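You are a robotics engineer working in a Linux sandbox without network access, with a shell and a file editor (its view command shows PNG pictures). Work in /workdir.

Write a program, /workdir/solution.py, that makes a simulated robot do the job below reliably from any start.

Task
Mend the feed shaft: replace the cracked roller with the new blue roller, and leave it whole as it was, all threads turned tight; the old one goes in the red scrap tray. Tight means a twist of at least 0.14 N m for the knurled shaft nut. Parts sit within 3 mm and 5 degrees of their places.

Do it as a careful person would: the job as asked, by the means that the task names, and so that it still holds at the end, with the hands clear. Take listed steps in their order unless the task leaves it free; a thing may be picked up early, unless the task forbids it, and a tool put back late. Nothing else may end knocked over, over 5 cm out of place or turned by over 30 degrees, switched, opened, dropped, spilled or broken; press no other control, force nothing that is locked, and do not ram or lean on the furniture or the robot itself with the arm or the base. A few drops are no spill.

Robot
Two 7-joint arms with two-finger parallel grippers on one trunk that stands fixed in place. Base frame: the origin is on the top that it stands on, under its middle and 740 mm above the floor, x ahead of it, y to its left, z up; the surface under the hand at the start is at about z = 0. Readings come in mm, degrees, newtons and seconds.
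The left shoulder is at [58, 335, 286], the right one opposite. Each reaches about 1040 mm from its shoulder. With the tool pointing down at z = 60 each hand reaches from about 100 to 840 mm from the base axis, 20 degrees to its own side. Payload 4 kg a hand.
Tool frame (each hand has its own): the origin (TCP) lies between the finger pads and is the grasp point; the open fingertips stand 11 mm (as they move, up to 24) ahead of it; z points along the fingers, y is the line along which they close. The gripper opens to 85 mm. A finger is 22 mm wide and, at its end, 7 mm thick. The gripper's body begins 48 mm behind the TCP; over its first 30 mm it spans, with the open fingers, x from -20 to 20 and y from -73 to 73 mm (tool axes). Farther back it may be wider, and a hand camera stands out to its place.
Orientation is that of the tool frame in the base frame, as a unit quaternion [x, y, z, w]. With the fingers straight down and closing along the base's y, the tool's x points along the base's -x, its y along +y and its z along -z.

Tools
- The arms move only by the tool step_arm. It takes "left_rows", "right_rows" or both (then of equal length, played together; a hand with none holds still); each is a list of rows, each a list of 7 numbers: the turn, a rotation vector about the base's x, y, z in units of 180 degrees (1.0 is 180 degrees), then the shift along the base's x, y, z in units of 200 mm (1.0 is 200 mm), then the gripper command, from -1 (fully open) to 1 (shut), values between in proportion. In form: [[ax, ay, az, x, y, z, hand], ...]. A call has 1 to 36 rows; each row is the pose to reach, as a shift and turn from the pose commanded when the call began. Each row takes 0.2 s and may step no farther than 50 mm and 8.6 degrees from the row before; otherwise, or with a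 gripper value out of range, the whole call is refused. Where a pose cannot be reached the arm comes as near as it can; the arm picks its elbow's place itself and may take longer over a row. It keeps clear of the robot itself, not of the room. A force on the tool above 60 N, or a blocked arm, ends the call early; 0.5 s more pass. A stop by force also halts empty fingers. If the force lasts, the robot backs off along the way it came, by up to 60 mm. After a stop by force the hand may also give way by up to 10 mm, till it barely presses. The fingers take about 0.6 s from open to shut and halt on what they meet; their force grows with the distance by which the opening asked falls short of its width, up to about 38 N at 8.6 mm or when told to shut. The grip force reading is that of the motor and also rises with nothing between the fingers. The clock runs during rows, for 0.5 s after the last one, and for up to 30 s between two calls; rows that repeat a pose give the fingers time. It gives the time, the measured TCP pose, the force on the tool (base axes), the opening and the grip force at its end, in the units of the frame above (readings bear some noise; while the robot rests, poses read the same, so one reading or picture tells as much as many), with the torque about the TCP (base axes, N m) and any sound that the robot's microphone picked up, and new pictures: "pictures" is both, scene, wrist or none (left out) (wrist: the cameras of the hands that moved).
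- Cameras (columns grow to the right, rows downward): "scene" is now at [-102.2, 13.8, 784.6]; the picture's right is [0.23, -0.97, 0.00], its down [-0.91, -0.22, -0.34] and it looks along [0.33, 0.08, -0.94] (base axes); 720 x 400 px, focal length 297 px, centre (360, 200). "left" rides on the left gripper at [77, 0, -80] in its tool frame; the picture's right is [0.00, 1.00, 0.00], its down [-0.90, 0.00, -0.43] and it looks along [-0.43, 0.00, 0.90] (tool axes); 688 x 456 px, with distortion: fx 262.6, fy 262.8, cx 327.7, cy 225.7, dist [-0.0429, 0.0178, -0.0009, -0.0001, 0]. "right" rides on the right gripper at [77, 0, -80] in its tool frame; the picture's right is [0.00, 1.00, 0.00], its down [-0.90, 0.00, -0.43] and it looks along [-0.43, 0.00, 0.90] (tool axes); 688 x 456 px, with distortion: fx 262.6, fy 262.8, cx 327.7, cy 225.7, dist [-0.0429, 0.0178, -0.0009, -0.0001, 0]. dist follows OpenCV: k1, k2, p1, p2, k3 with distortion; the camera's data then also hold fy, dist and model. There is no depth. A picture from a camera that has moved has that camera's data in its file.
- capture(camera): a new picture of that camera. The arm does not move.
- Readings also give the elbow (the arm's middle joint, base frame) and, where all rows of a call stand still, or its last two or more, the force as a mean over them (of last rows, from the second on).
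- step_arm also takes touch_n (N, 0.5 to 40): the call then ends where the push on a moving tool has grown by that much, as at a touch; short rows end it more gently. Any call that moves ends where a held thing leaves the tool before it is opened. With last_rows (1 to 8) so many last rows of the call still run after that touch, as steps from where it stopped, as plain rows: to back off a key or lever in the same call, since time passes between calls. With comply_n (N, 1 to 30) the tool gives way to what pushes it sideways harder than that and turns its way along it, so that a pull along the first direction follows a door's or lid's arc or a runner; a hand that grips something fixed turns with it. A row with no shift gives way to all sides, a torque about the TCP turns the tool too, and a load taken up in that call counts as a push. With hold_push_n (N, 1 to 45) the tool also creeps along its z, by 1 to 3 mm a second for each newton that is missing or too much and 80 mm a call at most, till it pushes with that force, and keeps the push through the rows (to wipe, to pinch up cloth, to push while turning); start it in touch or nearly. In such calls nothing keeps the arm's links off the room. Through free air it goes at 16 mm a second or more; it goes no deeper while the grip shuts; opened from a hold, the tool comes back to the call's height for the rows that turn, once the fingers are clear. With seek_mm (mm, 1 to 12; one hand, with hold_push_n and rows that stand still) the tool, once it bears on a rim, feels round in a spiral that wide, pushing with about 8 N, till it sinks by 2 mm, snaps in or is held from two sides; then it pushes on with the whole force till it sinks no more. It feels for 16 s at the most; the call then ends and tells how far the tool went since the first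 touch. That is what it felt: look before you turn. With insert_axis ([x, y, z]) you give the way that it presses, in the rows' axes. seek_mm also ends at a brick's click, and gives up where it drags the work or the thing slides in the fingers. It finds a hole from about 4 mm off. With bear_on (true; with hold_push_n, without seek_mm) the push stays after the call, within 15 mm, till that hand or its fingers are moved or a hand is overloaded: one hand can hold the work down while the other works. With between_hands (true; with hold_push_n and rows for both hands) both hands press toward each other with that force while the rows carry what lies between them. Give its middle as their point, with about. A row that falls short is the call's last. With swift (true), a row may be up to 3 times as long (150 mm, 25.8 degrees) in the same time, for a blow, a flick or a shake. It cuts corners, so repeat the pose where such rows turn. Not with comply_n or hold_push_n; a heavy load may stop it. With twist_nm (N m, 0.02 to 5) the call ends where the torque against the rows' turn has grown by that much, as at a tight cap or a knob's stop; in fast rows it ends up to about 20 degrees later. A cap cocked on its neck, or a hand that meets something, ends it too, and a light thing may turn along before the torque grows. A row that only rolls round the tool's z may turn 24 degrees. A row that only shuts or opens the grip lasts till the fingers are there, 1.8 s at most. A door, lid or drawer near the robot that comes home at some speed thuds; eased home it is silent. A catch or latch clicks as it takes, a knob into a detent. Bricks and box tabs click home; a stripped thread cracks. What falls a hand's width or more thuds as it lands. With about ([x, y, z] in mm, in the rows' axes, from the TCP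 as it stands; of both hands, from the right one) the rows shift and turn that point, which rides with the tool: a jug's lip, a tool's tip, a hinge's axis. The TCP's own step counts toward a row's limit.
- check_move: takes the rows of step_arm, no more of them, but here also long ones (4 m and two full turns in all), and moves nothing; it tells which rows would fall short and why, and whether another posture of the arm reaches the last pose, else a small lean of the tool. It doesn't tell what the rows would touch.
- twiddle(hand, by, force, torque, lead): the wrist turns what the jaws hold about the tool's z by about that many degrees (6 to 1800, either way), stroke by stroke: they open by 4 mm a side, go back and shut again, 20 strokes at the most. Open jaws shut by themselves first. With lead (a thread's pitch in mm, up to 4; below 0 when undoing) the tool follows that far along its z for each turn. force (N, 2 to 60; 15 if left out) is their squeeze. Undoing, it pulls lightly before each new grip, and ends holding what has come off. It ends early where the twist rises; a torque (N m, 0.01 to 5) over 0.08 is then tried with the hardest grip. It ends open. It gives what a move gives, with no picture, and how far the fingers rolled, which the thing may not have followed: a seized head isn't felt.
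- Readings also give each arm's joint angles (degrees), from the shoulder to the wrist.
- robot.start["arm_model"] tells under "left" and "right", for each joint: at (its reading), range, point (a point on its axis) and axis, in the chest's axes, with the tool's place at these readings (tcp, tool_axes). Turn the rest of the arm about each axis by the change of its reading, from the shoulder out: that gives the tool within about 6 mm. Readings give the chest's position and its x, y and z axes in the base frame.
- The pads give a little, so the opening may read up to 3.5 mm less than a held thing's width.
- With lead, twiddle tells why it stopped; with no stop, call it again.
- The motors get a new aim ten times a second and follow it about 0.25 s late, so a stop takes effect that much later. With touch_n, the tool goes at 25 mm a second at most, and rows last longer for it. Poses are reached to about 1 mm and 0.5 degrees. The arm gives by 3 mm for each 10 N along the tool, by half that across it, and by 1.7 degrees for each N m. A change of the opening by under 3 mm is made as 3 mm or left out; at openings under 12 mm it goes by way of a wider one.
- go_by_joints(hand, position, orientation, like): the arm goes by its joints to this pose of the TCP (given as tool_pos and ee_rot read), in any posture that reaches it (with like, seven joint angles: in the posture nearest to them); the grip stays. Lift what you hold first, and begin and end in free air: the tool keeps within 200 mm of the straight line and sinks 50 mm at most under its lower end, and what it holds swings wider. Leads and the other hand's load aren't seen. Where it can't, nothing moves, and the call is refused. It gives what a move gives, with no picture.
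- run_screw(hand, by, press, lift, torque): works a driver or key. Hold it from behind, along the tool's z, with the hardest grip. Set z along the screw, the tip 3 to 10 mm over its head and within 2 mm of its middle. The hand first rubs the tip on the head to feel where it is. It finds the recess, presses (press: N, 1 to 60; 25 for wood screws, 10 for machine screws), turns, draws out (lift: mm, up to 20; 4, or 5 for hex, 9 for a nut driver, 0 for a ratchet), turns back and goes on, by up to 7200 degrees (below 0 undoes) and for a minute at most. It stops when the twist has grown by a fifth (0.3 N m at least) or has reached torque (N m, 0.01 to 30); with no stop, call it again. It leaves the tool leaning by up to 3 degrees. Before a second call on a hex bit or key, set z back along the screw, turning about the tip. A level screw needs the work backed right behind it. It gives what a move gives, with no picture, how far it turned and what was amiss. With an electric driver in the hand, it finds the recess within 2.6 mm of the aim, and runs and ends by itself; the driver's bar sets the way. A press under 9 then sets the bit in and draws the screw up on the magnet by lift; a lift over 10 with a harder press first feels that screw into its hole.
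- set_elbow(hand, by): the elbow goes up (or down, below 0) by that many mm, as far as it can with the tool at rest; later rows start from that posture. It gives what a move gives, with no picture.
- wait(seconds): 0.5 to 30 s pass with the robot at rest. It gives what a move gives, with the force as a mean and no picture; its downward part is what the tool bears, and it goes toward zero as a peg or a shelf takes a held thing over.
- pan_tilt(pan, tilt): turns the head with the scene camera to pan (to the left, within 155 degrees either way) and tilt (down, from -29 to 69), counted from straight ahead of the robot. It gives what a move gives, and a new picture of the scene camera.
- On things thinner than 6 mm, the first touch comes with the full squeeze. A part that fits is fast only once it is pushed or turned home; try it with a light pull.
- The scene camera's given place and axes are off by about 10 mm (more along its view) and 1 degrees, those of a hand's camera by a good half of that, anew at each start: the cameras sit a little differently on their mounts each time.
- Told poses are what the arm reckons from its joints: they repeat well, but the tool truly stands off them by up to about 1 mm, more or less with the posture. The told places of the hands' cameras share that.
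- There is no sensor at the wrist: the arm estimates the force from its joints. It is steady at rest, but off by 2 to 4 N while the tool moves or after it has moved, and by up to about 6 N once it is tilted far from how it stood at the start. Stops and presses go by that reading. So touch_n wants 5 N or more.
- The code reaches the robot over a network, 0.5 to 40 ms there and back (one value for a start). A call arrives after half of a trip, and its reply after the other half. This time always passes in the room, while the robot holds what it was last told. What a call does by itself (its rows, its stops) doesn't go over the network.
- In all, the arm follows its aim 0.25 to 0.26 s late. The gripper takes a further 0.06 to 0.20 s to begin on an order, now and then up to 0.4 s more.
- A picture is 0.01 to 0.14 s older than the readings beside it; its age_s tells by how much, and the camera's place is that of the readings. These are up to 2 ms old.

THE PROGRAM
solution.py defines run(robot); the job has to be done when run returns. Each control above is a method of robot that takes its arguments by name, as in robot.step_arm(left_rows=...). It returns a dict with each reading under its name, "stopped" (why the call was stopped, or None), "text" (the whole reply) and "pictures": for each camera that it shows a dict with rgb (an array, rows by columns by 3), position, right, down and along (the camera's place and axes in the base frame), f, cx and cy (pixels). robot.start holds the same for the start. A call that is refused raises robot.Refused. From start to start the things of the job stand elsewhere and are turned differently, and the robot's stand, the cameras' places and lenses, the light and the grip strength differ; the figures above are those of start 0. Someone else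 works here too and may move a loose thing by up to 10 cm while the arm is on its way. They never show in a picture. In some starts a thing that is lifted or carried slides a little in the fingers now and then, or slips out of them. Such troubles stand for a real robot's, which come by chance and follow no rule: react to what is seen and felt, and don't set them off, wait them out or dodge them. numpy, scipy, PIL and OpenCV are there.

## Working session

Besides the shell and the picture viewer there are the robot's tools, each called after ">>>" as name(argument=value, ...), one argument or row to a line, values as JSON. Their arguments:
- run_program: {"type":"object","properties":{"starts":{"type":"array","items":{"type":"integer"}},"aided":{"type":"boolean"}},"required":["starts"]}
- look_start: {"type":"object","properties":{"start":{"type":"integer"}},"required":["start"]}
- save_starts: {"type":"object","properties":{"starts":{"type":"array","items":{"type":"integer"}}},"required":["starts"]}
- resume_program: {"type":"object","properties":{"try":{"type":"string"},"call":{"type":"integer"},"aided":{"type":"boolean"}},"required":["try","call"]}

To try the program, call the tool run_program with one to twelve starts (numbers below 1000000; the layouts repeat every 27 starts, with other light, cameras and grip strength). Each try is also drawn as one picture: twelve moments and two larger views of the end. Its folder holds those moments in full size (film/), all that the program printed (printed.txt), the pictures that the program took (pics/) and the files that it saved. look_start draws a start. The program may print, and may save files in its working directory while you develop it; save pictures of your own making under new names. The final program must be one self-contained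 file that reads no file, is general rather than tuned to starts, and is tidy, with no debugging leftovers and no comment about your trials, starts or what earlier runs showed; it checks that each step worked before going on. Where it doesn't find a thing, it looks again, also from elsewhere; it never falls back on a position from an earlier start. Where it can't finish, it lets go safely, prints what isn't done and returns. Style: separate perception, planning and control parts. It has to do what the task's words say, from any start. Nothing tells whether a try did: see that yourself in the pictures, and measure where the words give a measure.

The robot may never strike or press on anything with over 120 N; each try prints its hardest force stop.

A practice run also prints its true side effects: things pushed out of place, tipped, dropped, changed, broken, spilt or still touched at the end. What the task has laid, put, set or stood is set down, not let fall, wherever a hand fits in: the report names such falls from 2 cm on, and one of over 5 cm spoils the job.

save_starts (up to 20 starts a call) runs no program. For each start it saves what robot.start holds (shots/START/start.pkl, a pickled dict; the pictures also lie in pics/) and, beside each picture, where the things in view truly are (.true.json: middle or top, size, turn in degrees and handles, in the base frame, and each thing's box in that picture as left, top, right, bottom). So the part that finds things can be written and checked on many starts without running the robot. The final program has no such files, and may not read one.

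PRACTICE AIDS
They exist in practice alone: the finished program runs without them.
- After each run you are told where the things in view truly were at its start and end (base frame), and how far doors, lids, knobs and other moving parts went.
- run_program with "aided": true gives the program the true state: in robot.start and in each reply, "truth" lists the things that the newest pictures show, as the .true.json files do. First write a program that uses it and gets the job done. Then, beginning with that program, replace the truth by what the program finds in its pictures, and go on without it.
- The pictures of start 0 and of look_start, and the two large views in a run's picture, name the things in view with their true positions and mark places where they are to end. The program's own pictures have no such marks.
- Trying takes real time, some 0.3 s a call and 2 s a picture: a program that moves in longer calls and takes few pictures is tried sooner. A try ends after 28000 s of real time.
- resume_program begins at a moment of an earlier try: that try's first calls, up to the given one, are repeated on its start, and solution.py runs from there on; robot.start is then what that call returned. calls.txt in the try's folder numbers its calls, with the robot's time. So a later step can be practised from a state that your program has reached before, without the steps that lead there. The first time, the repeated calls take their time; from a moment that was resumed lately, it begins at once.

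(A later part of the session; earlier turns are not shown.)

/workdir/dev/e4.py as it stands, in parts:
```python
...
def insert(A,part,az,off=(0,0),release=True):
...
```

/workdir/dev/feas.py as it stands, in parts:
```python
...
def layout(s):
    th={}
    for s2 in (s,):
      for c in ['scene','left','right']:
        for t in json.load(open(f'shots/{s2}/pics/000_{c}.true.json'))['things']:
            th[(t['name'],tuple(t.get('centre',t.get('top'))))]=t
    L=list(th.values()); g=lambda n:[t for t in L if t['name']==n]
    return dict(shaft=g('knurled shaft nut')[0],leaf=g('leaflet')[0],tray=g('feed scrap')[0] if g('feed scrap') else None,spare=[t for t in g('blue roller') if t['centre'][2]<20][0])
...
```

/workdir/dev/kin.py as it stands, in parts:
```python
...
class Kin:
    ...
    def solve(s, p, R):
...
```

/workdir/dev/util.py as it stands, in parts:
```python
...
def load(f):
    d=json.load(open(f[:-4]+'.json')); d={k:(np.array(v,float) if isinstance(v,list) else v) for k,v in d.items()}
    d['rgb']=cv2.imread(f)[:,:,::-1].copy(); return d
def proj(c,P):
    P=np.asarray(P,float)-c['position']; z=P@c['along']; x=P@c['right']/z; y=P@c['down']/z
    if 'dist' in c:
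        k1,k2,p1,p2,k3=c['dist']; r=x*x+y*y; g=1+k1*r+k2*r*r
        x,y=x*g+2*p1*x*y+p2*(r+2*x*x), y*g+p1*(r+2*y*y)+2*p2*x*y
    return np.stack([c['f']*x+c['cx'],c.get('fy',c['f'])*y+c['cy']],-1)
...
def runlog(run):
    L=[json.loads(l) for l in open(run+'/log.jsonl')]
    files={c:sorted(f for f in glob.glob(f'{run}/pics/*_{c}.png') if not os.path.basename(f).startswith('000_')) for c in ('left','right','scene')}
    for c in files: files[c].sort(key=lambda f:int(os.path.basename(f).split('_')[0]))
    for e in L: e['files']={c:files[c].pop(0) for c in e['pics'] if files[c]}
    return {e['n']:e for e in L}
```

View /workdir/pics/m2.png

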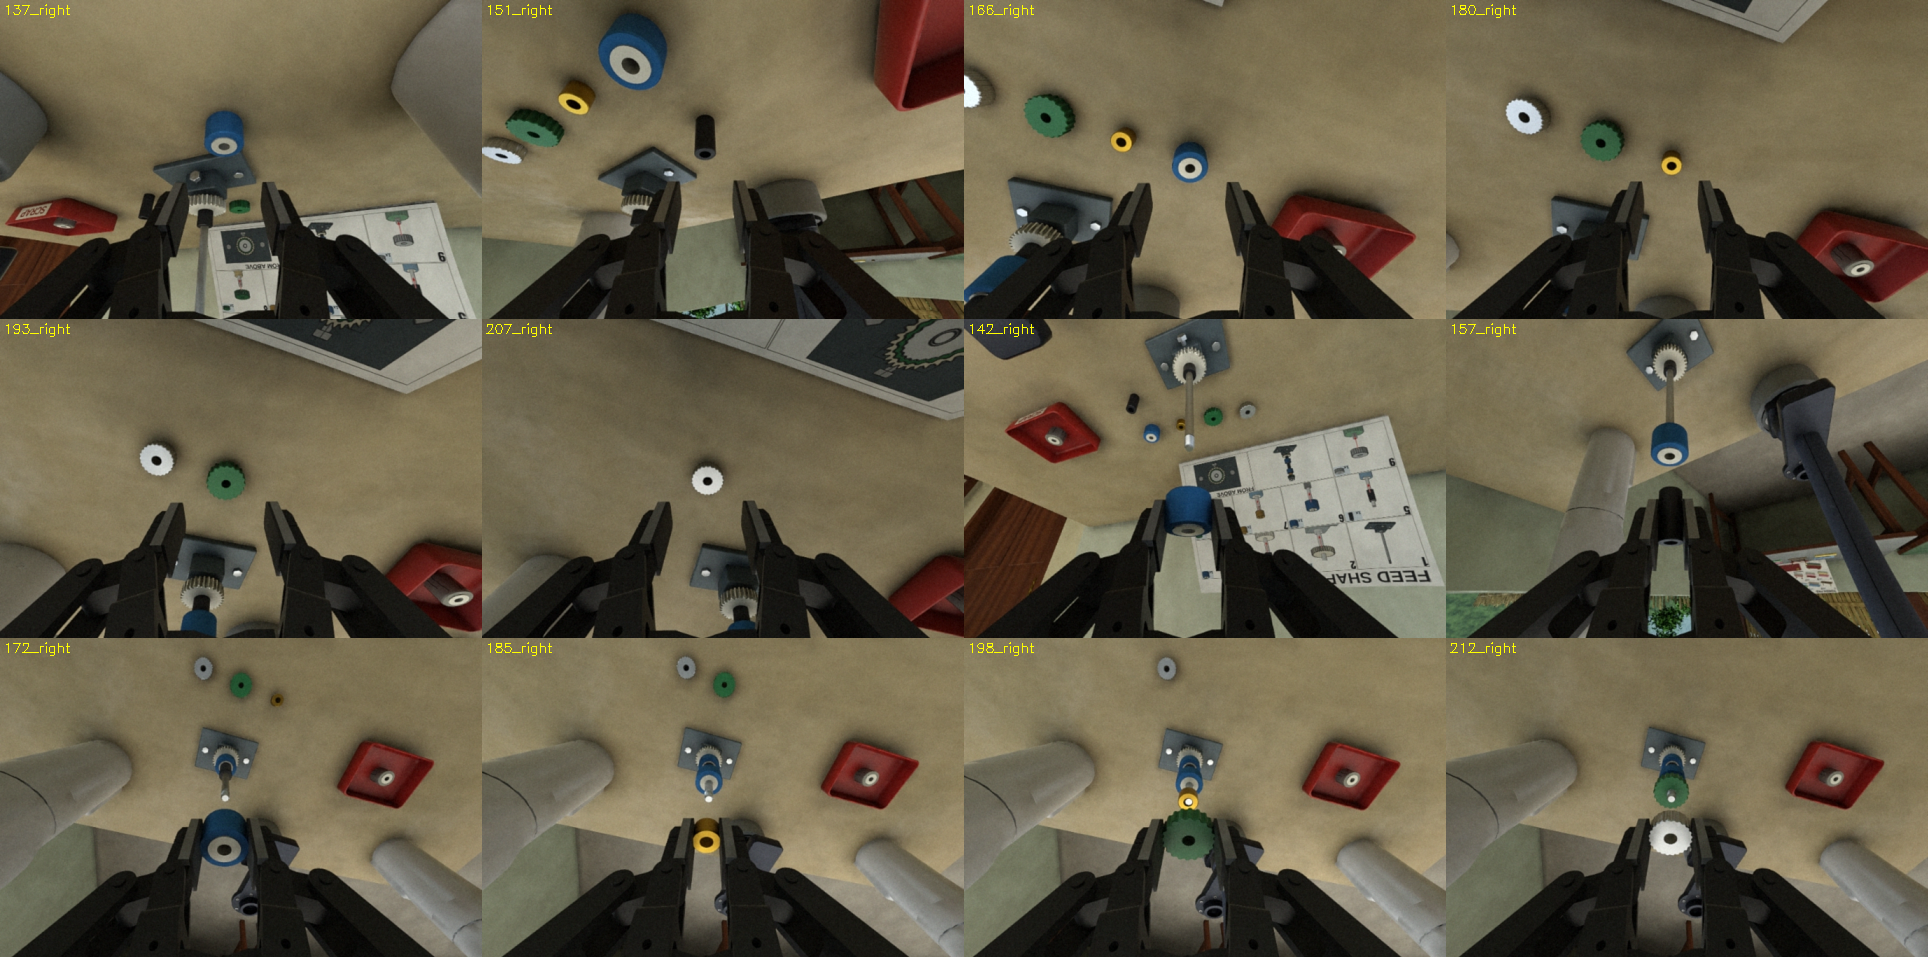

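View /workdir/pics/m.png

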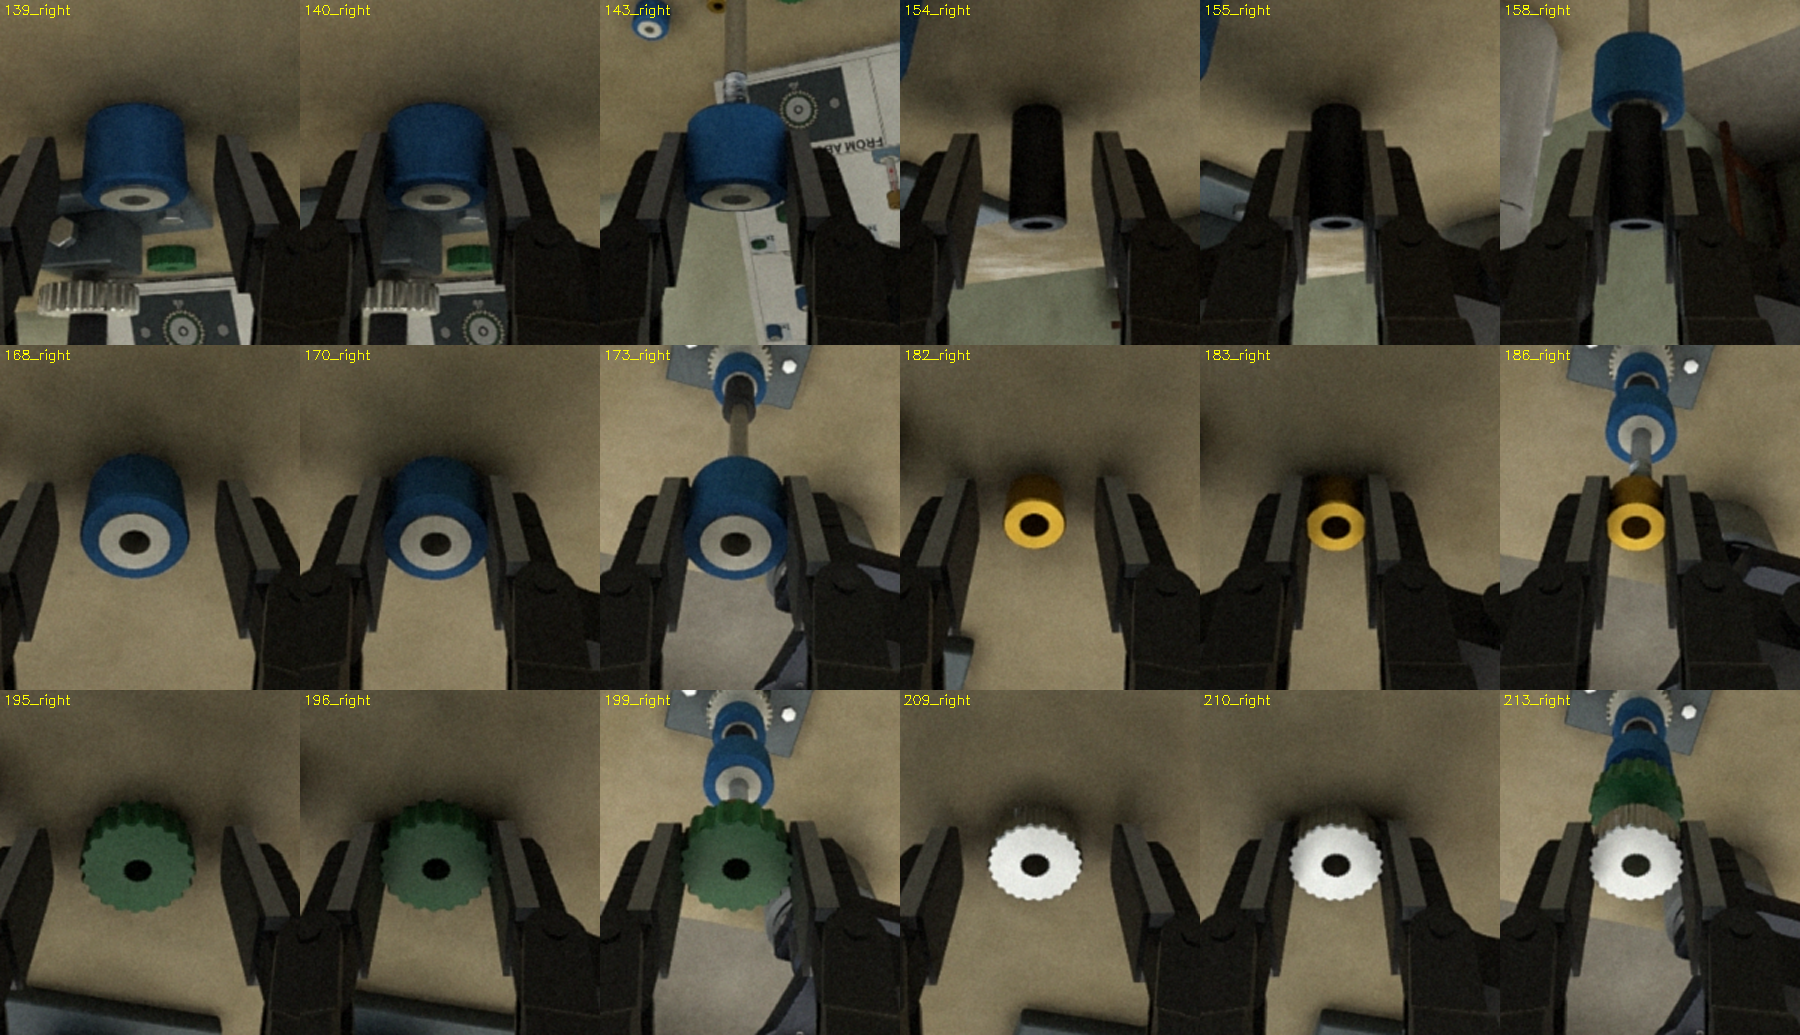

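```bash
cd /workdir; python3 - <<'E'
import sys,pickle; sys.path.insert(0,'dev')
from util import *
from kin import *
np.set_printoptions(suppress=True,linewidth=200)
st=pickle.load(open('shots/0/start.pkl','rb')); K=Kin(st,'right'); print(K.range.tolist(),K.sign)
L=runlog('runs/006_start0')
tp=0
for n,e in L.items():
    r=e['reply']
    if 'right_tool_pos' not in r: continue
    if n<8 or 36<n<48 or 80<n<135:
        R=Rot.from_quat(r['right_ee_rot']).as_matrix(); q=K.solve(np.array(r['right_tool_pos']),R)[0]
        az=np.degrees(np.arctan2(R[1,0],R[0,0]))
        print(n,len(e['kw'].get('right_rows',[])),round(r['t']-tp,1),np.round(r['right_tool_pos']),round(az),np.round(r['right_joint angles']),'model',np.round(q),np.round(r['right_elbow']))
    tp=r['t']
E
```

```text
[[-175.0, 175.0], [-126.0, 126.0], [-175.0, 175.0], [2.0, 145.0], [-175.0, 175.0], [-117.0, 117.0], [-175.0, 175.0]] [ 1.  1. -1.  1. -1.  1. -1.]
1 0 12.4 [250.   0. 380.] -40 [  60.    9.    0.   83.    0.   88. -100.] model [  60.    9.   -0.   83.    0.   88. -100.] [  97. -275.  701.]
2 6 2.5 [152. 127. 241.] -50 [  76.   25.   -3.   87.    1.   68. -130.] model [  79.   25.   -0.   87.   -0.   68. -128.] [ 107. -161.  668.]
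3 5 1.6 [152. 127. 198.] -50 [  76.   27.   -3.   92.    2.   61. -130.] model [  79.   27.   -0.   92.   -0.   61. -128.] [ 111. -144.  660.]
4 11 4.7 [150. 127. 199.] -175 [ 38.  54. -83.  91.  54.  84.  60.] model [ 79.  27.  -0.  92.   0.  61. 106.] [ 331. -129.  538.]
5 11 4.5 [151. 127. 198.] -50 [120.  42.  70.  94. -40.  74. -92.] model [  79.   27.   -0.   92.    0.   61. -129.] [-71. -79. 597.]
7 1 1.5 [151. 127. 198.] -50 [119.  41.  70.  94. -40.  74. -92.] model [  79.   27.   -0.   92.    0.   61. -129.] [-71. -79. 597.]
37 6 1.7 [153. 128. 217.] -175 [ 39.  49. -77.  88.  48.  82.  66.] model [ 79.  26.  -0.  90.  -0.  64. 106.] [ 309. -142.  568.]
39 1 0.8 [152. 128. 248.] -175 [ 39.  46. -78.  85.  45.  85.  68.] model [ 79.  24.  -0.  86.  -0.  69. 106.] [ 300. -149.  580.]
40 16 3.8 [152. 128. 247.] 60 [ 50.  32. -46.  85.  23.  73. -39.] model [ 78.  24.  -0.  87.  -1.  69. -18.] [ 207. -169.  646.]
41 6 1.8 [262. 200. 231.] 20 [ 53.  43. -33.  64.  22.  79. -64.] model [ 69.  39.  -0.  65.  -0.  77. -49.] [ 235. -108.  597.]
42 5 1.6 [262. 201.  39.] 20 [ 54.  55. -28.  78.  28.  54. -69.] model [ 69.  51.  -0.  79.  -1.  50. -49.] [266. -56. 530.]
43 8 2.3 [262. 201.  27.] 20 [ 54.  56. -28.  78.  28.  53. -69.] model [ 69.  52.  -0.  79.  -1.  49. -49.] [267. -52. 524.]
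44 1 1.1 [262. 200.  27.] 20 [ 54.  56. -28.  78.  28.  53. -69.] model [ 69.  52.  -0.  79.  -1.  49. -49.] [267. -52. 524.]
45 2 1.0 [260. 200.  77.] 20 [ 54.  52. -29.  77.  26.  58. -68.] model [ 69.  48.  -0.  78.  -1.  54. -49.] [258. -69. 550.]
46 4 1.5 [260. 199. 232.] 20 [ 53.  42. -33.  64.  21.  79. -64.] model [ 69.  38.  -0.  65.  -1.  76. -49.] [ 233. -109.  599.]
47 4 1.3 [150. 126. 231.] 20 [ 56.  29. -35.  88.  18.  68. -74.] model [ 79.  25.  -0.  89.   0.  66. -59.] [ 177. -167.  655.]
81 2 1.0 [260.  20.  80.] 20 [ 41.  35. -27. 112.  25.  39. -64.] model [ 60.  31.  -0. 113.   0.  36. -40.] [ 243. -179.  633.]
82 4 1.3 [259.  20. 235.] 20 [ 35.  20. -34. 100.  13.  64. -53.] model [ 60.  17.  -0. 100.   0.  63. -40.] [ 182. -253.  681.]
83 8 2.2 [158. 123. 237.] -30 [ 36.  29. -33.  96. -17.  58. -87.] model [ 58.  24.  -0.  97. -34.  64. -72.] [ 225. -220.  657.]
84 5 1.5 [158. 124. 149.] -30 [ 37.  37. -32. 103. -17.  45. -82.] model [ 58.  32.  -0. 104. -39.  53. -62.] [ 262. -185.  626.]
85 7 2.0 [158. 123. 119.] -30 [ 38.  40. -31. 104. -16.  40. -80.] model [ 58.  35.  -0. 105. -41.  49. -58.] [ 275. -172.  611.]
86 1 1.1 [158. 123. 119.] -30 [ 38.  40. -31. 104. -16.  40. -80.] model [ 58.  35.  -0. 105. -41.  49. -58.] [ 275. -173.  611.]
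87 21 4.8 [158. 123. 223.] -30 [ 36.  30. -33.  97. -17.  56. -86.] model [ 58.  25.  -0.  98. -34.  62. -71.] [ 230. -215.  653.]
88 1 0.8 [158. 123. 258.] -30 [ 36.  27. -33.  94. -18.  62. -88.] model [ 58.  23.  -0.  95. -33.  67. -74.] [ 217. -226.  662.]
89 3 1.2 [196.  15. 238.] -30 [ 20.  21. -33. 107. -21.  62. -70.] model [ 45.  17.  -0. 108. -32.  67. -59.] [ 199. -288.  681.]
90 5 1.8 [196.  16.  45.] -30 [ 24.  45. -30. 119. -18.  29. -61.] model [ 45.  40.  -0. 119. -49.  40. -32.] [ 332. -217.  586.]
91 8 2.2 [197.  16.  33.] -30 [ 24.  47. -29. 119. -18.  27. -60.] model [ 45.  42.  -0. 119. -50.  39. -30.] [ 340. -212.  577.]
92 1 1.0 [197.  16.  33.] -30 [ 24.  47. -29. 119. -18.  27. -60.] model [ 45.  42.  -0. 119. -50.  39. -30.] [ 340. -212.  577.]
93 2 0.9 [197.  15.  83.] -30 [ 23.  39. -30. 118. -19.  35. -62.] model [ 45.  35.  -0. 119. -44.  44. -39.] [ 304. -232.  615.]
94 4 1.4 [196.  15. 238.] -30 [ 20.  20. -32. 107. -22.  62. -70.] model [ 45.  17.  -0. 108. -32.  67. -59.] [ 196. -286.  682.]
95 3 1.1 [158. 124. 235.] -30 [ 36.  29. -33.  96. -18.  58. -86.] model [ 58.  25.  -0.  97. -34.  64. -71.] [ 224. -218.  657.]
96 6 1.8 [158. 123. 121.] -30 [ 38.  40. -31. 105. -17.  40. -79.] model [ 58.  35.  -0. 105. -42.  49. -57.] [ 274. -174.  613.]
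97 6 1.7 [158. 123.  91.] -30 [ 38.  43. -30. 106. -17.  36. -77.] model [ 58.  38.  -0. 107. -45.  46. -53.] [ 288. -160.  596.]
98 1 1.2 [158. 123.  91.] -30 [ 38.  43. -30. 106. -17.  36. -77.] model [ 58.  38.  -0. 107. -45.  46. -53.] [ 287. -161.  597.]
99 26 5.7 [158. 123. 220.] -30 [ 36.  30. -32.  98. -18.  55. -84.] model [ 58.  26.  -0.  99. -35.  62. -70.] [ 229. -215.  654.]
100 1 0.8 [158. 123. 254.] -30 [ 36.  27. -32.  95. -18.  61. -86.] model [ 58.  23.  -0.  96. -33.  66. -73.] [ 215. -225.  663.]
101 9 2.5 [ 218. -155.  235.] 40 [ 13.  25. -43. 106.   8.  85. -21.] model [ 45.  19.  -0. 107.  -2.  85.  -4.] [ 230. -297.  670.]
102 5 1.7 [ 218. -154.   45.] 40 [ 21.  47. -34. 117.  22.  56. -30.] model [ 45.  41.  -0. 117.  -3.  52.  -2.] [ 346. -225.  576.]
103 8 2.2 [ 218. -154.   33.] 40 [ 22.  48. -33. 117.  22.  54. -30.] model [ 45.  43.  -0. 118.  -3.  50.  -2.] [ 352. -219.  568.]
104 1 0.9 [ 218. -154.   33.] 40 [ 22.  48. -33. 117.  22.  54. -30.] model [ 45.  43.  -0. 118.  -3.  50.  -2.] [ 352. -219.  568.]
105 2 1.0 [ 218. -154.   80.] 40 [ 20.  42. -36. 116.  18.  60. -28.] model [ 45.  36.  -0. 117.  -3.  57.  -2.] [ 325. -241.  601.]
106 4 1.3 [ 218. -154.  235.] 40 [ 13.  25. -44. 106.   8.  85. -21.] model [ 45.  19.  -0. 107.  -2.  85.  -4.] [ 230. -299.  670.]
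107 8 2.2 [200.  60. 300.] 100 [ 55.  44. -50.  64.  33. 115.   1.] model [ 78.  36.  -0.  65.  11. 107.  22.] [231. -96. 591.]
108 9 2.3 [ 73. 170. 235.] 165 [ 80.  48. -50.  71.  53. 101.  36.] model [104.  39.  -0.  72.  26.  85.  55.] [120. -27. 572.]
109 4 1.4 [ 73. 170.  80.] 165 [ 81.  60. -46.  80.  60.  87.  25.] model [104.  50.  -0.  82.  28.  67.  45.] [126.  25. 502.]
110 1 0.7 [ 73. 170.  79.] 165 [ 80.  60. -46.  81.  60.  86.  24.] model [104.  50.  -0.  82.  28.  66.  46.] [127.  24. 503.]
111 10 2.6 [ 73. 170.  30.] 165 [ 82.  64. -44.  81.  62.  82.  22.] model [104.  55.  -0.  83.  29.  62.  42.] [123.  41. 475.]
112 1 1.1 [ 73. 170.  30.] 165 [ 82.  64. -44.  81.  62.  82.  22.] model [104.  55.  -0.  83.  29.  62.  43.] [123.  41. 475.]
113 6 1.9 [ 73. 170. 235.] 165 [ 80.  48. -50.  71.  53. 101.  36.] model [104.  39.  -0.  72.  26.  85.  55.] [120. -28. 572.]
114 3 1.2 [144. 129. 255.] 165 [ 68.  41. -53.  82.  52.  97.  40.] model [97. 30. -0. 83. 28. 80. 60.] [168. -81. 608.]
115 2 0.9 [144. 129. 216.] 165 [ 69.  43. -52.  85.  54.  92.  36.] model [97. 33. -0. 86. 28. 75. 57.] [171. -67. 595.]
116 9 2.4 [144. 129. 200.] 165 [ 68.  45. -52.  86.  55.  91.  35.] model [97. 34. -0. 88. 29. 73. 55.] [175. -60. 587.]
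117 23 1.2 [143. 129. 198.] 165 [ 69.  45. -52.  86.  55.  91.  35.] model [97. 34. -0. 88. 29. 73. 55.] [175. -60. 587.]
118 1 1.0 [143. 129. 198.] 165 [ 69.  45. -52.  86.  55.  91.  35.] model [97. 34. -0. 88. 29. 73. 55.] [175. -60. 587.]
119 2 0.9 [144. 129. 235.] 165 [ 68.  42. -52.  83.  53.  94.  38.] model [97. 32. -0. 85. 28. 77. 58.] [170. -74. 602.]
120 12 3.0 [200.  60. 300.] 70 [ 55.  42. -34.  60.  15. 113. -15.] model [ 70.  38.  -0.  61.  -0. 111.  -1.] [ 226. -106.  601.]
121 13 3.1 [198.  16. 238.] -30 [ 30.  19. -19. 107. -26.  64. -65.] model [ 45.  17.  -0. 108. -31.  67. -59.] [ 179. -269.  685.]
122 4 1.5 [197.  16.  83.] -30 [ 30.  37. -20. 118. -29.  38. -53.] model [ 45.  35.  -0. 118. -43.  45. -39.] [ 280. -208.  623.]
123 1 0.8 [197.  17.  83.] -30 [ 30.  37. -20. 118. -29.  38. -53.] model [ 45.  35.  -0. 118. -43.  45. -39.] [ 279. -207.  623.]
124 10 2.5 [197.  17.  33.] -30 [ 30.  44. -21. 118. -30.  30. -49.] model [ 45.  42.  -0. 119. -50.  39. -30.] [ 317. -188.  587.]
125 1 1.2 [197.  17.  33.] -30 [ 30.  44. -21. 118. -30.  30. -49.] model [ 45.  42.  -0. 119. -50.  39. -30.] [ 317. -188.  588.]
126 6 1.8 [197.  17. 238.] -30 [ 31.  19. -18. 107. -26.  64. -65.] model [ 45.  17.  -0. 108. -31.  67. -59.] [ 177. -267.  685.]
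127 3 1.3 [157. 123. 258.] -30 [ 44.  24. -20.  95. -25.  63. -81.] model [ 58.  23.  -0.  95. -33.  67. -74.] [ 188. -214.  670.]
128 2 0.9 [158. 124. 226.] -30 [ 44.  27. -20.  98. -25.  58. -78.] model [ 58.  25.  -0.  98. -35.  62. -70.] [ 200. -202.  662.]
129 9 1.2 [158. 124. 226.] -30 [ 44.  27. -20.  98. -25.  58. -78.] model [ 58.  25.  -0.  98. -35.  63. -70.] [ 200. -202.  661.]
130 3 3.6 [158. 122. 201.] -30 [ 43.  29. -21. 100. -27.  54. -74.] model [ 57.  27.  -0. 101. -38.  59. -65.] [ 213. -196.  654.]
131 18 4.1 [158. 123. 118.] -30 [ 43.  38. -21. 106. -29.  42. -68.] model [ 57.  36.  -0. 106. -44.  49. -54.] [ 252. -160.  620.]
132 1 1.6 [158. 123. 118.] -30 [ 43.  38. -21. 106. -29.  42. -68.] model [ 57.  35.  -0. 106. -44.  49. -55.] [ 252. -160.  620.]
133 5 1.6 [158. 123. 239.] -30 [ 43.  26. -20.  97. -27.  60. -77.] model [ 57.  24.  -0.  98. -35.  64. -70.] [ 196. -209.  665.]
134 8 2.1 [260.  20. 236.] 20 [ 45.  18. -20. 100.   7.  63. -47.] model [ 60.  17.  -0. 100.   0.  63. -40.] [ 157. -242.  686.]
```

```bash
cd /workdir; grep -n -A0 -E "hover|enter|seek|slide" runs/006_start0/printed.txt | cut -c1-420; cat runs/007_start0/printed.txt | tail -12 | cut -c1-400
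```

```text
122:115 hover t 236.3 pos [143.5 129.  216.2] err [ 0.2 -0.1 -0.2] F [-0.1 -1.5  0.1] M [0.21 0.01 0.12] w 29.1 ff 37.9 q [ 69.  43. -52.  85.  54.  92.  36.] []
--
124:116 enter t 238.7 pos [143.6 129.  199.5] err [ 0.3 -0.1  0.1] F [ 0.  -1.8  0.5] M [ 0.31 -0.03  0.16] w 29.1 ff 38.2 q [ 68.  45. -52.  86.  55.  91.  35.] []
125:117 slide t 239.9 pos [143.4 129.1 198.3] err [  0.1   0.  109.9] F [-0.4 -1.4  0.2] M [ 0.19 -0.11  0.13] w 29.1 ff 37.8 q [ 69.  45. -52.  86.  55.  91.  35.] ["stopped in row 3 (right hand): the force on the tool changed by as much as was asked; the commanded pose now lies on the row's line, as far along as the tool got"]
--
137:128 hover t 257.9 pos [157.6 123.9 225.5] err [-0.3  0.9  5.6] F [1.  0.  9.8] M [-0.23  0.48  0.21] w 15.6 ff 37.5 q [ 44.  27. -20.  98. -25.  58. -78.] []
--
139:129 enter t 259.1 pos [157.8 123.8 225.5] err [-0.1  0.8 22.6] F [ 2.  -0.5 -0.2] M [-0.11  0.37  0.17] w 15.6 ff 37.8 q [ 44.  27. -20.  98. -25.  58. -78.] ["stopped in row 3 (right hand): the force on the tool changed by as much as was asked; the commanded pose now lies on the row's line, as far along as the tool got"]
140:130 seek t 262.7 pos [157.7 122.4 200.9] err [0. 0. 0.] F [ 1.   0.7 -1.2] M [-0.03  0.27  0.09] w 15.6 ff 37.3 q [ 43.  29. -21. 100. -27.  54. -74.] ['the right tool went since the first touch: [0.0, -1.2, -24.5]', 'stopped in row 3 (right hand): it sank and bears again, or is held from two sides; the commanded pose is now the measured one']
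141:131 slide t 266.8 pos [157.7 123.  118.2] err [0.  0.6 2.3] F [2.2 0.2 6.3] M [-0.26  0.37  0.24] w 15.6 ff 37.6 q [ 43.  38. -21. 106. -29.  42. -68.] []
--
152:141 hover t 282.6 pos [151.8 127.3 216.9] err [0.  0.3 0.1] F [ 0.3  1.2 -1.1] M [-0.28 -0.05  0.12] w 28.9 ff 38.1 q [ 64.  28. -23.  90.  12.  65. -69.] []
--
154:142 enter t 285.0 pos [152.  127.1 199.8] err [0.2 0.1 0. ] F [-0.2 -0.3  0. ] M [ 0.05 -0.07  0.07] w 28.9 ff 37.5 q [ 64.  29. -22.  91.  12.  62. -69.] []
155:143 slide t 287.8 pos [152.  127.4 150. ] err [0.2 0.4 3.2] F [-1.  -1.4  5.8] M [-0.13 -0.08  0.09] w 28.9 ff 37.8 q [ 65.  32. -21.  96.  14.  54. -71.] []
--
166:153 hover t 301.7 pos [150.7 128.3 214. ] err [-0.3 -0.2  0.4] F [ 0.3 -0.6  0.7] M [0.07 0.06 0.04] w 16.9 ff 37.5 q [ 64.  28. -22.  90.  11.  64. -69.] []
--
168:154 enter t 304.0 pos [151.4 127.6 196.9] err [ 0.4 -0.9  0.3] F [ 1.8 -2.   0.3] M [-0.22  0.11  0.08] w 16.9 ff 38.0 q [ 65.  29. -21.  91.  12.  62. -69.] []
169:155 slide t 305.2 pos [151.  127.7 195.2] err [ 0.  -0.8 27.6] F [ 1.  -1.5  0.2] M [-0.03  0.09 -0.01] w 16.9 ff 37.8 q [ 65.  29. -21.  92.  12.  61. -69.] ["stopped in row 3 (right hand): the force on the tool changed by as much as was asked; the commanded pose now lies on the row's line, as far along as the tool got"]
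--
180:165 hover t 321.9 pos [153.6 128.1 213.7] err [0.4 1.1 0.8] F [1.1 0.1 0.4] M [0.01 0.09 0.04] w 32.8 ff 37.6 q [ 65.  28. -20.  90.  10.  64. -68.] []
--
182:166 enter t 323.4 pos [153.6 128.1 209.2] err [ 0.4  1.1 13.3] F [-0.6  0.1  1.4] M [-0.04 -0.2   0.11] w 32.8 ff 37.2 q [ 65.  28. -20.  90.  10.  64. -68.] ["stopped in row 5 (right hand): the force on the tool changed by as much as was asked; the commanded pose now lies on the row's line, as far along as the tool got"]
183:167 seek t 329.9 pos [151.8 127.7 194.3] err [0. 0. 0.] F [-0.1 -0.9 -0.6] M [0.02 0.02 0.05] w 32.8 ff 37.5 q [ 65.  29. -20.  92.  11.  61. -68.] ['the right tool went since the first touch: [-2.0, -0.7, -14.8]', 'stopped in row 3 (right hand): it sank and bears again, or is held from two sides; the commanded pose is now the measured one']
184:168 slide t 331.0 pos [151.7 127.6 183.5] err [-0.1 -0.1  2.6] F [-0.7 -1.4  5.1] M [-0.01 -0.03  0.08] w 32.8 ff 37.4 q [ 66.  30. -20.  93.  11.  59. -69.] []
--
195:178 hover t 348.6 pos [151.1 127.  213.4] err [ 0.1  0.  -0.1] F [-1.2  1.  -1.4] M [-0.17 -0.23  0.07] w 27.6 ff 38.3 q [ 66.  28. -19.  90.  10.  64. -67.] []
--
197:179 enter t 350.5 pos [150.8 126.9 205.6] err [-0.2 -0.1  9.1] F [ 0.4 -0.4  0.5] M [-0.01 -0.03 -0.01] w 27.3 ff 37.5 q [ 66.  28. -19.  91.  10.  63. -68.] ["stopped in row 7 (right hand): the force on the tool changed by as much as was asked; the commanded pose now lies on the row's line, as far along as the tool got"]
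      nut [([151.0, 127.0, 178.0], 0, 144.0, {})] az 100.5
29 roll -150 t 439.7 pos [150.8 126.6 197.2] err [ 0.  -0.2 -0.5] F [ 3.3 -1.7 -0.4] M [-0.1  -0.1   0.05] w 27.3 ff 37.0 q [ 105.   30.   40.   94.  -21.   64. -109.] []
      nut [([151.0, 127.0, 177.0], 0, -6.0, {})] az -49.8
30 roll 149 t 443.3 pos [150.9 126.9 197.1] err [ 0.1  0.1 -0.6] F [ 1.2  0.4 -0.6] M [-0.1   0.07 -0.02] w 40.3 ff 0.0 q [ 39.  50. -76.  91.  49.  78. -20.] []
      nut [([151.0, 127.0, 177.0], 0, -6.0, {})] az 100.6
31 roll -150 t 445.2 pos [149.8 126.4 196.7] err [-1.  -0.4 -0.5] F [-1.  -3.1 -0.2] M [ 0.03 -0.15 -0.16] w 26.8 ff 38.0 q [ 52.  34. -42.  91.  24.  65. -47.] ['stopped in row 5 (right hand): the torque grew by the amount asked; the commanded pose is now the measured one']
      nut [([151.0, 127.0, 177.0], 0, -52.0, {})] az 52.9
stopped in row 5 (right hand): the torque grew by the amount asked; the commanded pose is now the measured one
32  t 446.8 pos [149.9 126.4 196.7] err [-0.9 -0.4 -0.5] F [-1.2 -3.2 -0.2] M [ 0.06 -0.1  -0.18] w 26.8 ff 38.2 q [ 52.  34. -42.  91.  24.  65. -47.] []
33  t 447.9 pos [150.9 127.3 196.5] err [ 0.1  0.5 -0.7] F [-0.4  0.1 -1. ] M [ 0.   -0.11  0.04] w 42.4 ff 0.1 q [ 52.  34. -42.  91.  24.  65. -46.] []
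34  t 449.4 pos [152.  127.1 235.9] err [ 1.2  0.3 -1.3] F [ 0.1 -0.4 -0.4] M [0.01 0.05 0.07] w 42.4 ff 0.0 q [ 52.  31. -43.  87.  22.  71. -44.] []
      nut [([151.0, 127.0, 177.0], 0, -52.0, {})] az 53.5
```

```bash
cd /workdir; cat > dev/col.py <<'E'
import sys,pickle; sys.path.insert(0,'dev')
from util import *
import matplotlib
E
python3 -c "import matplotlib; print(matplotlib.__version__)"; python3 - <<'E'
import sys,pickle; sys.path.insert(0,'dev')
from util import *
np.set_printoptions(suppress=True,linewidth=200,precision=2)
# colour statistics in scene pictures
from feas import layout
for s in range(27):
    c=load(f'shots/{s}/pics/000_scene.png'); L=layout(s); im=c['rgb'].astype(np.float32)
    g=np.stack(np.meshgrid(np.arange(100,300,10),np.arange(-250,250,10),[0]),-1).reshape(-1,3)
    uv=proj(c,g).round().astype(int); ok=(uv[:,0]>=0)&(uv[:,0]<720)&(uv[:,1]>=0)&(uv[:,1]<400)
    T=np.median(im[uv[ok,1],uv[ok,0]],0)
    def at(P,r=2):
        u,v=proj(c,P).round().astype(int); 
        if not(0<u<720 and 0<v<400): return None
        m=np.median(im[v-r:v+r+1,u-r:u+r+1].reshape(-1,3),0); l=np.log((m+4)/(T+4)); return np.array([l[0]-l[1],l[2]-l[1],l[1]])
    y=np.radians(L['leaf']['yaw']); lc=np.array(L['leaf']['centre'],float)
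    print(s,T,'tray',at(L['tray']['top']),'leaf',at(lc,12),'floor',at([-300,200,0],8),'wall',at([760,-100,0],5))
E
```

```text
0 [129. 113.  83.] tray [ 1.1   0.12 -1.12] leaf [-0.1   0.22  0.34] floor [-0.06  0.16 -0.07] wall [-0.1   0.08  0.02]
1 [137. 119.  89.] tray [ 0.99  0.13 -0.92] leaf [-0.11  0.19  0.14] floor [-0.06  0.15  0.14] wall [-0.11  0.2  -0.05]
2 [146. 128.  90.] tray [ 1.13  0.07 -1.15] leaf [-0.08  0.2   0.3 ] floor None wall [-0.08  0.21  0.21]
3 [133. 121.  95.] tray [ 0.98  0.16 -1.09] leaf [-0.08  0.2   0.34] floor [-0.05  0.16 -0.11] wall [-0.08  0.08  0.04]
4 [141. 120.  88.] tray [ 1.03  0.1  -1.04] leaf [-0.1   0.2   0.17] floor [-0.06  0.14 -0.09] wall [-0.09  0.2   0.14]
5 [168. 150. 110.] tray [ 0.92  0.13 -0.88] leaf [-0.09  0.2   0.13] floor None wall [-0.09  0.2  -0.08]
6 [163. 141. 108.] tray [ 0.87  0.12 -0.85] leaf [-0.1   0.2   0.16] floor None wall [-0.1   0.06 -0.44]
7 [144. 127.  93.] tray [ 0.71  0.18 -0.66] leaf [-0.08  0.2   0.18] floor [-0.05  0.14  0.06] wall [-0.04  0.1  -1.78]
8 [140. 131. 108.] tray [ 0.92  0.15 -0.84] leaf [-0.09  0.19  0.35] floor None wall [-0.12  0.07 -0.13]
9 [129. 118.  90.] tray [ 1.06  0.12 -1.19] leaf [-0.09  0.21  0.41] floor None wall [-0.08  0.21  0.32]
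10 [162. 133.  94.] tray [ 0.96  0.1  -0.95] leaf [-0.09  0.21  0.34] floor None wall [-0.09  0.2   0.24]
11 [126. 106.  73.] tray [ 1.07  0.16 -1.04] leaf [-0.1   0.23  0.3 ] floor [-0.06  0.16  0.08] wall [-0.1   0.24  0.24]
12 [144. 126.  94.] tray [ 1.05  0.13 -1.11] leaf [-0.09  0.21  0.37] floor [-0.05  0.16 -0.13] wall [-0.1   0.1   0.11]
13 [185. 153. 107.] tray [ 0.93  0.12 -0.9 ] leaf [-0.1   0.19  0.21] floor None wall [-0.09  0.02 -0.21]
14 [159. 135. 103.] tray [ 0.88  0.16 -0.82] leaf [-0.1   0.22  0.25] floor None wall [-0.08  0.11 -0.59]
15 [148. 133. 106.] tray [ 0.9   0.15 -0.88] leaf [-0.09  0.2   0.27] floor None wall [-0.08  0.06 -0.05]
16 [147. 126.  93.] tray [ 0.89  0.14 -0.82] leaf [-0.12  0.21  0.29] floor [-0.09  0.23 -0.66] wall [-0.13  0.08 -0.03]
17 [164. 143. 108.] tray [ 0.74  0.15 -0.56] leaf [-0.12  0.2   0.2 ] floor [-0.08  0.13  0.19] wall [-0.13  0.08 -0.42]
18 [127. 117.  84.] tray [ 0.89  0.12 -0.86] leaf [-0.07  0.2   0.26] floor None wall [-0.07  0.19  0.24]
19 [153. 131. 100.] tray [ 0.67  0.12 -0.5 ] leaf [-0.09  0.18  0.28] floor None wall [-0.09  0.02 -0.27]
20 [133. 124.  99.] tray [ 0.96  0.11 -0.92] leaf [-0.09  0.17  0.2 ] floor [-0.07  0.12 -0.05] wall [-0.09  0.18  0.16]
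21 [152. 138. 104.] tray [ 0.89  0.16 -0.81] leaf [-0.08  0.2   0.29] floor [-0.06  0.15  0.04] wall [-0.09  0.06 -0.08]
22 [163. 144. 105.] tray [ 0.96  0.15 -1.01] leaf [-0.09  0.16  0.17] floor None wall [-0.08  0.03 -0.48]
23 [135. 115.  79.] tray [ 0.88  0.14 -0.87] leaf [-0.11  0.22  0.04] floor None wall [-0.11  0.1  -0.6 ]
24 [105.  97.  88.] tray [ 1.06  0.15 -1.06] leaf [-0.09  0.21  0.26] floor None wall [-0.11  0.14 -0.5 ]
25 [145. 120.  91.] tray [ 0.97  0.16 -0.95] leaf [-0.1   0.2   0.37] floor [-0.06  0.14 -0.05] wall [-0.1   0.05  0.07]
26 [184. 162. 127.] tray [ 0.93  0.11 -0.89] leaf [-0.1   0.18  0.01] floor None wall [-0.12  0.09 -0.28]Traceback (most recent call last):
  File "<string>", line 1, in <module>
    import matplotlib; print(matplotlib.__version__)
    ^^^^^^^^^^^^^^^^^
ModuleNotFoundError: No module named 'matplotlib'
```

```bash
cd /workdir; cat > dev/t1.py <<'E'
import sys,pickle; sys.path.insert(0,'dev')
from util import *
out=[]
for s in [0,1,3,8,13,16,17,18,19,23,24,26]:
    c=load(f'shots/{s}/pics/000_scene.png'); im=cv2.GaussianBlur(c['rgb'].astype(np.float32),(0,0),1.2)
    g=np.stack(np.meshgrid(np.arange(100,300,10),np.arange(-250,250,10),[0]),-1).reshape(-1,3)
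    uv=proj(c,g).round().astype(int); ok=(uv[:,0]>=0)&(uv[:,0]<720)&(uv[:,1]>=0)&(uv[:,1]<400)
    T=np.median(im[uv[ok,1],uv[ok,0]],0)
    l=np.log((im+4)/(T+4)); u=l[...,0]-l[...,1]; v=l[...,2]-l[...,1]
    vis=np.stack([np.clip(128+v*500,0,255),np.clip(255-np.hypot(u*1.5,v)*2500,0,255),np.clip(128+u*800,0,255)],-1).astype(np.uint8)
    out.append(vis)
cv2.imwrite('pics/m.png',cv2.resize(np.vstack([np.hstack(out[i:i+3]) for i in range(0,12,3)]),None,fx=.9,fy=.9))
E
python3 dev/t1.py
```

```text
(no output)
```

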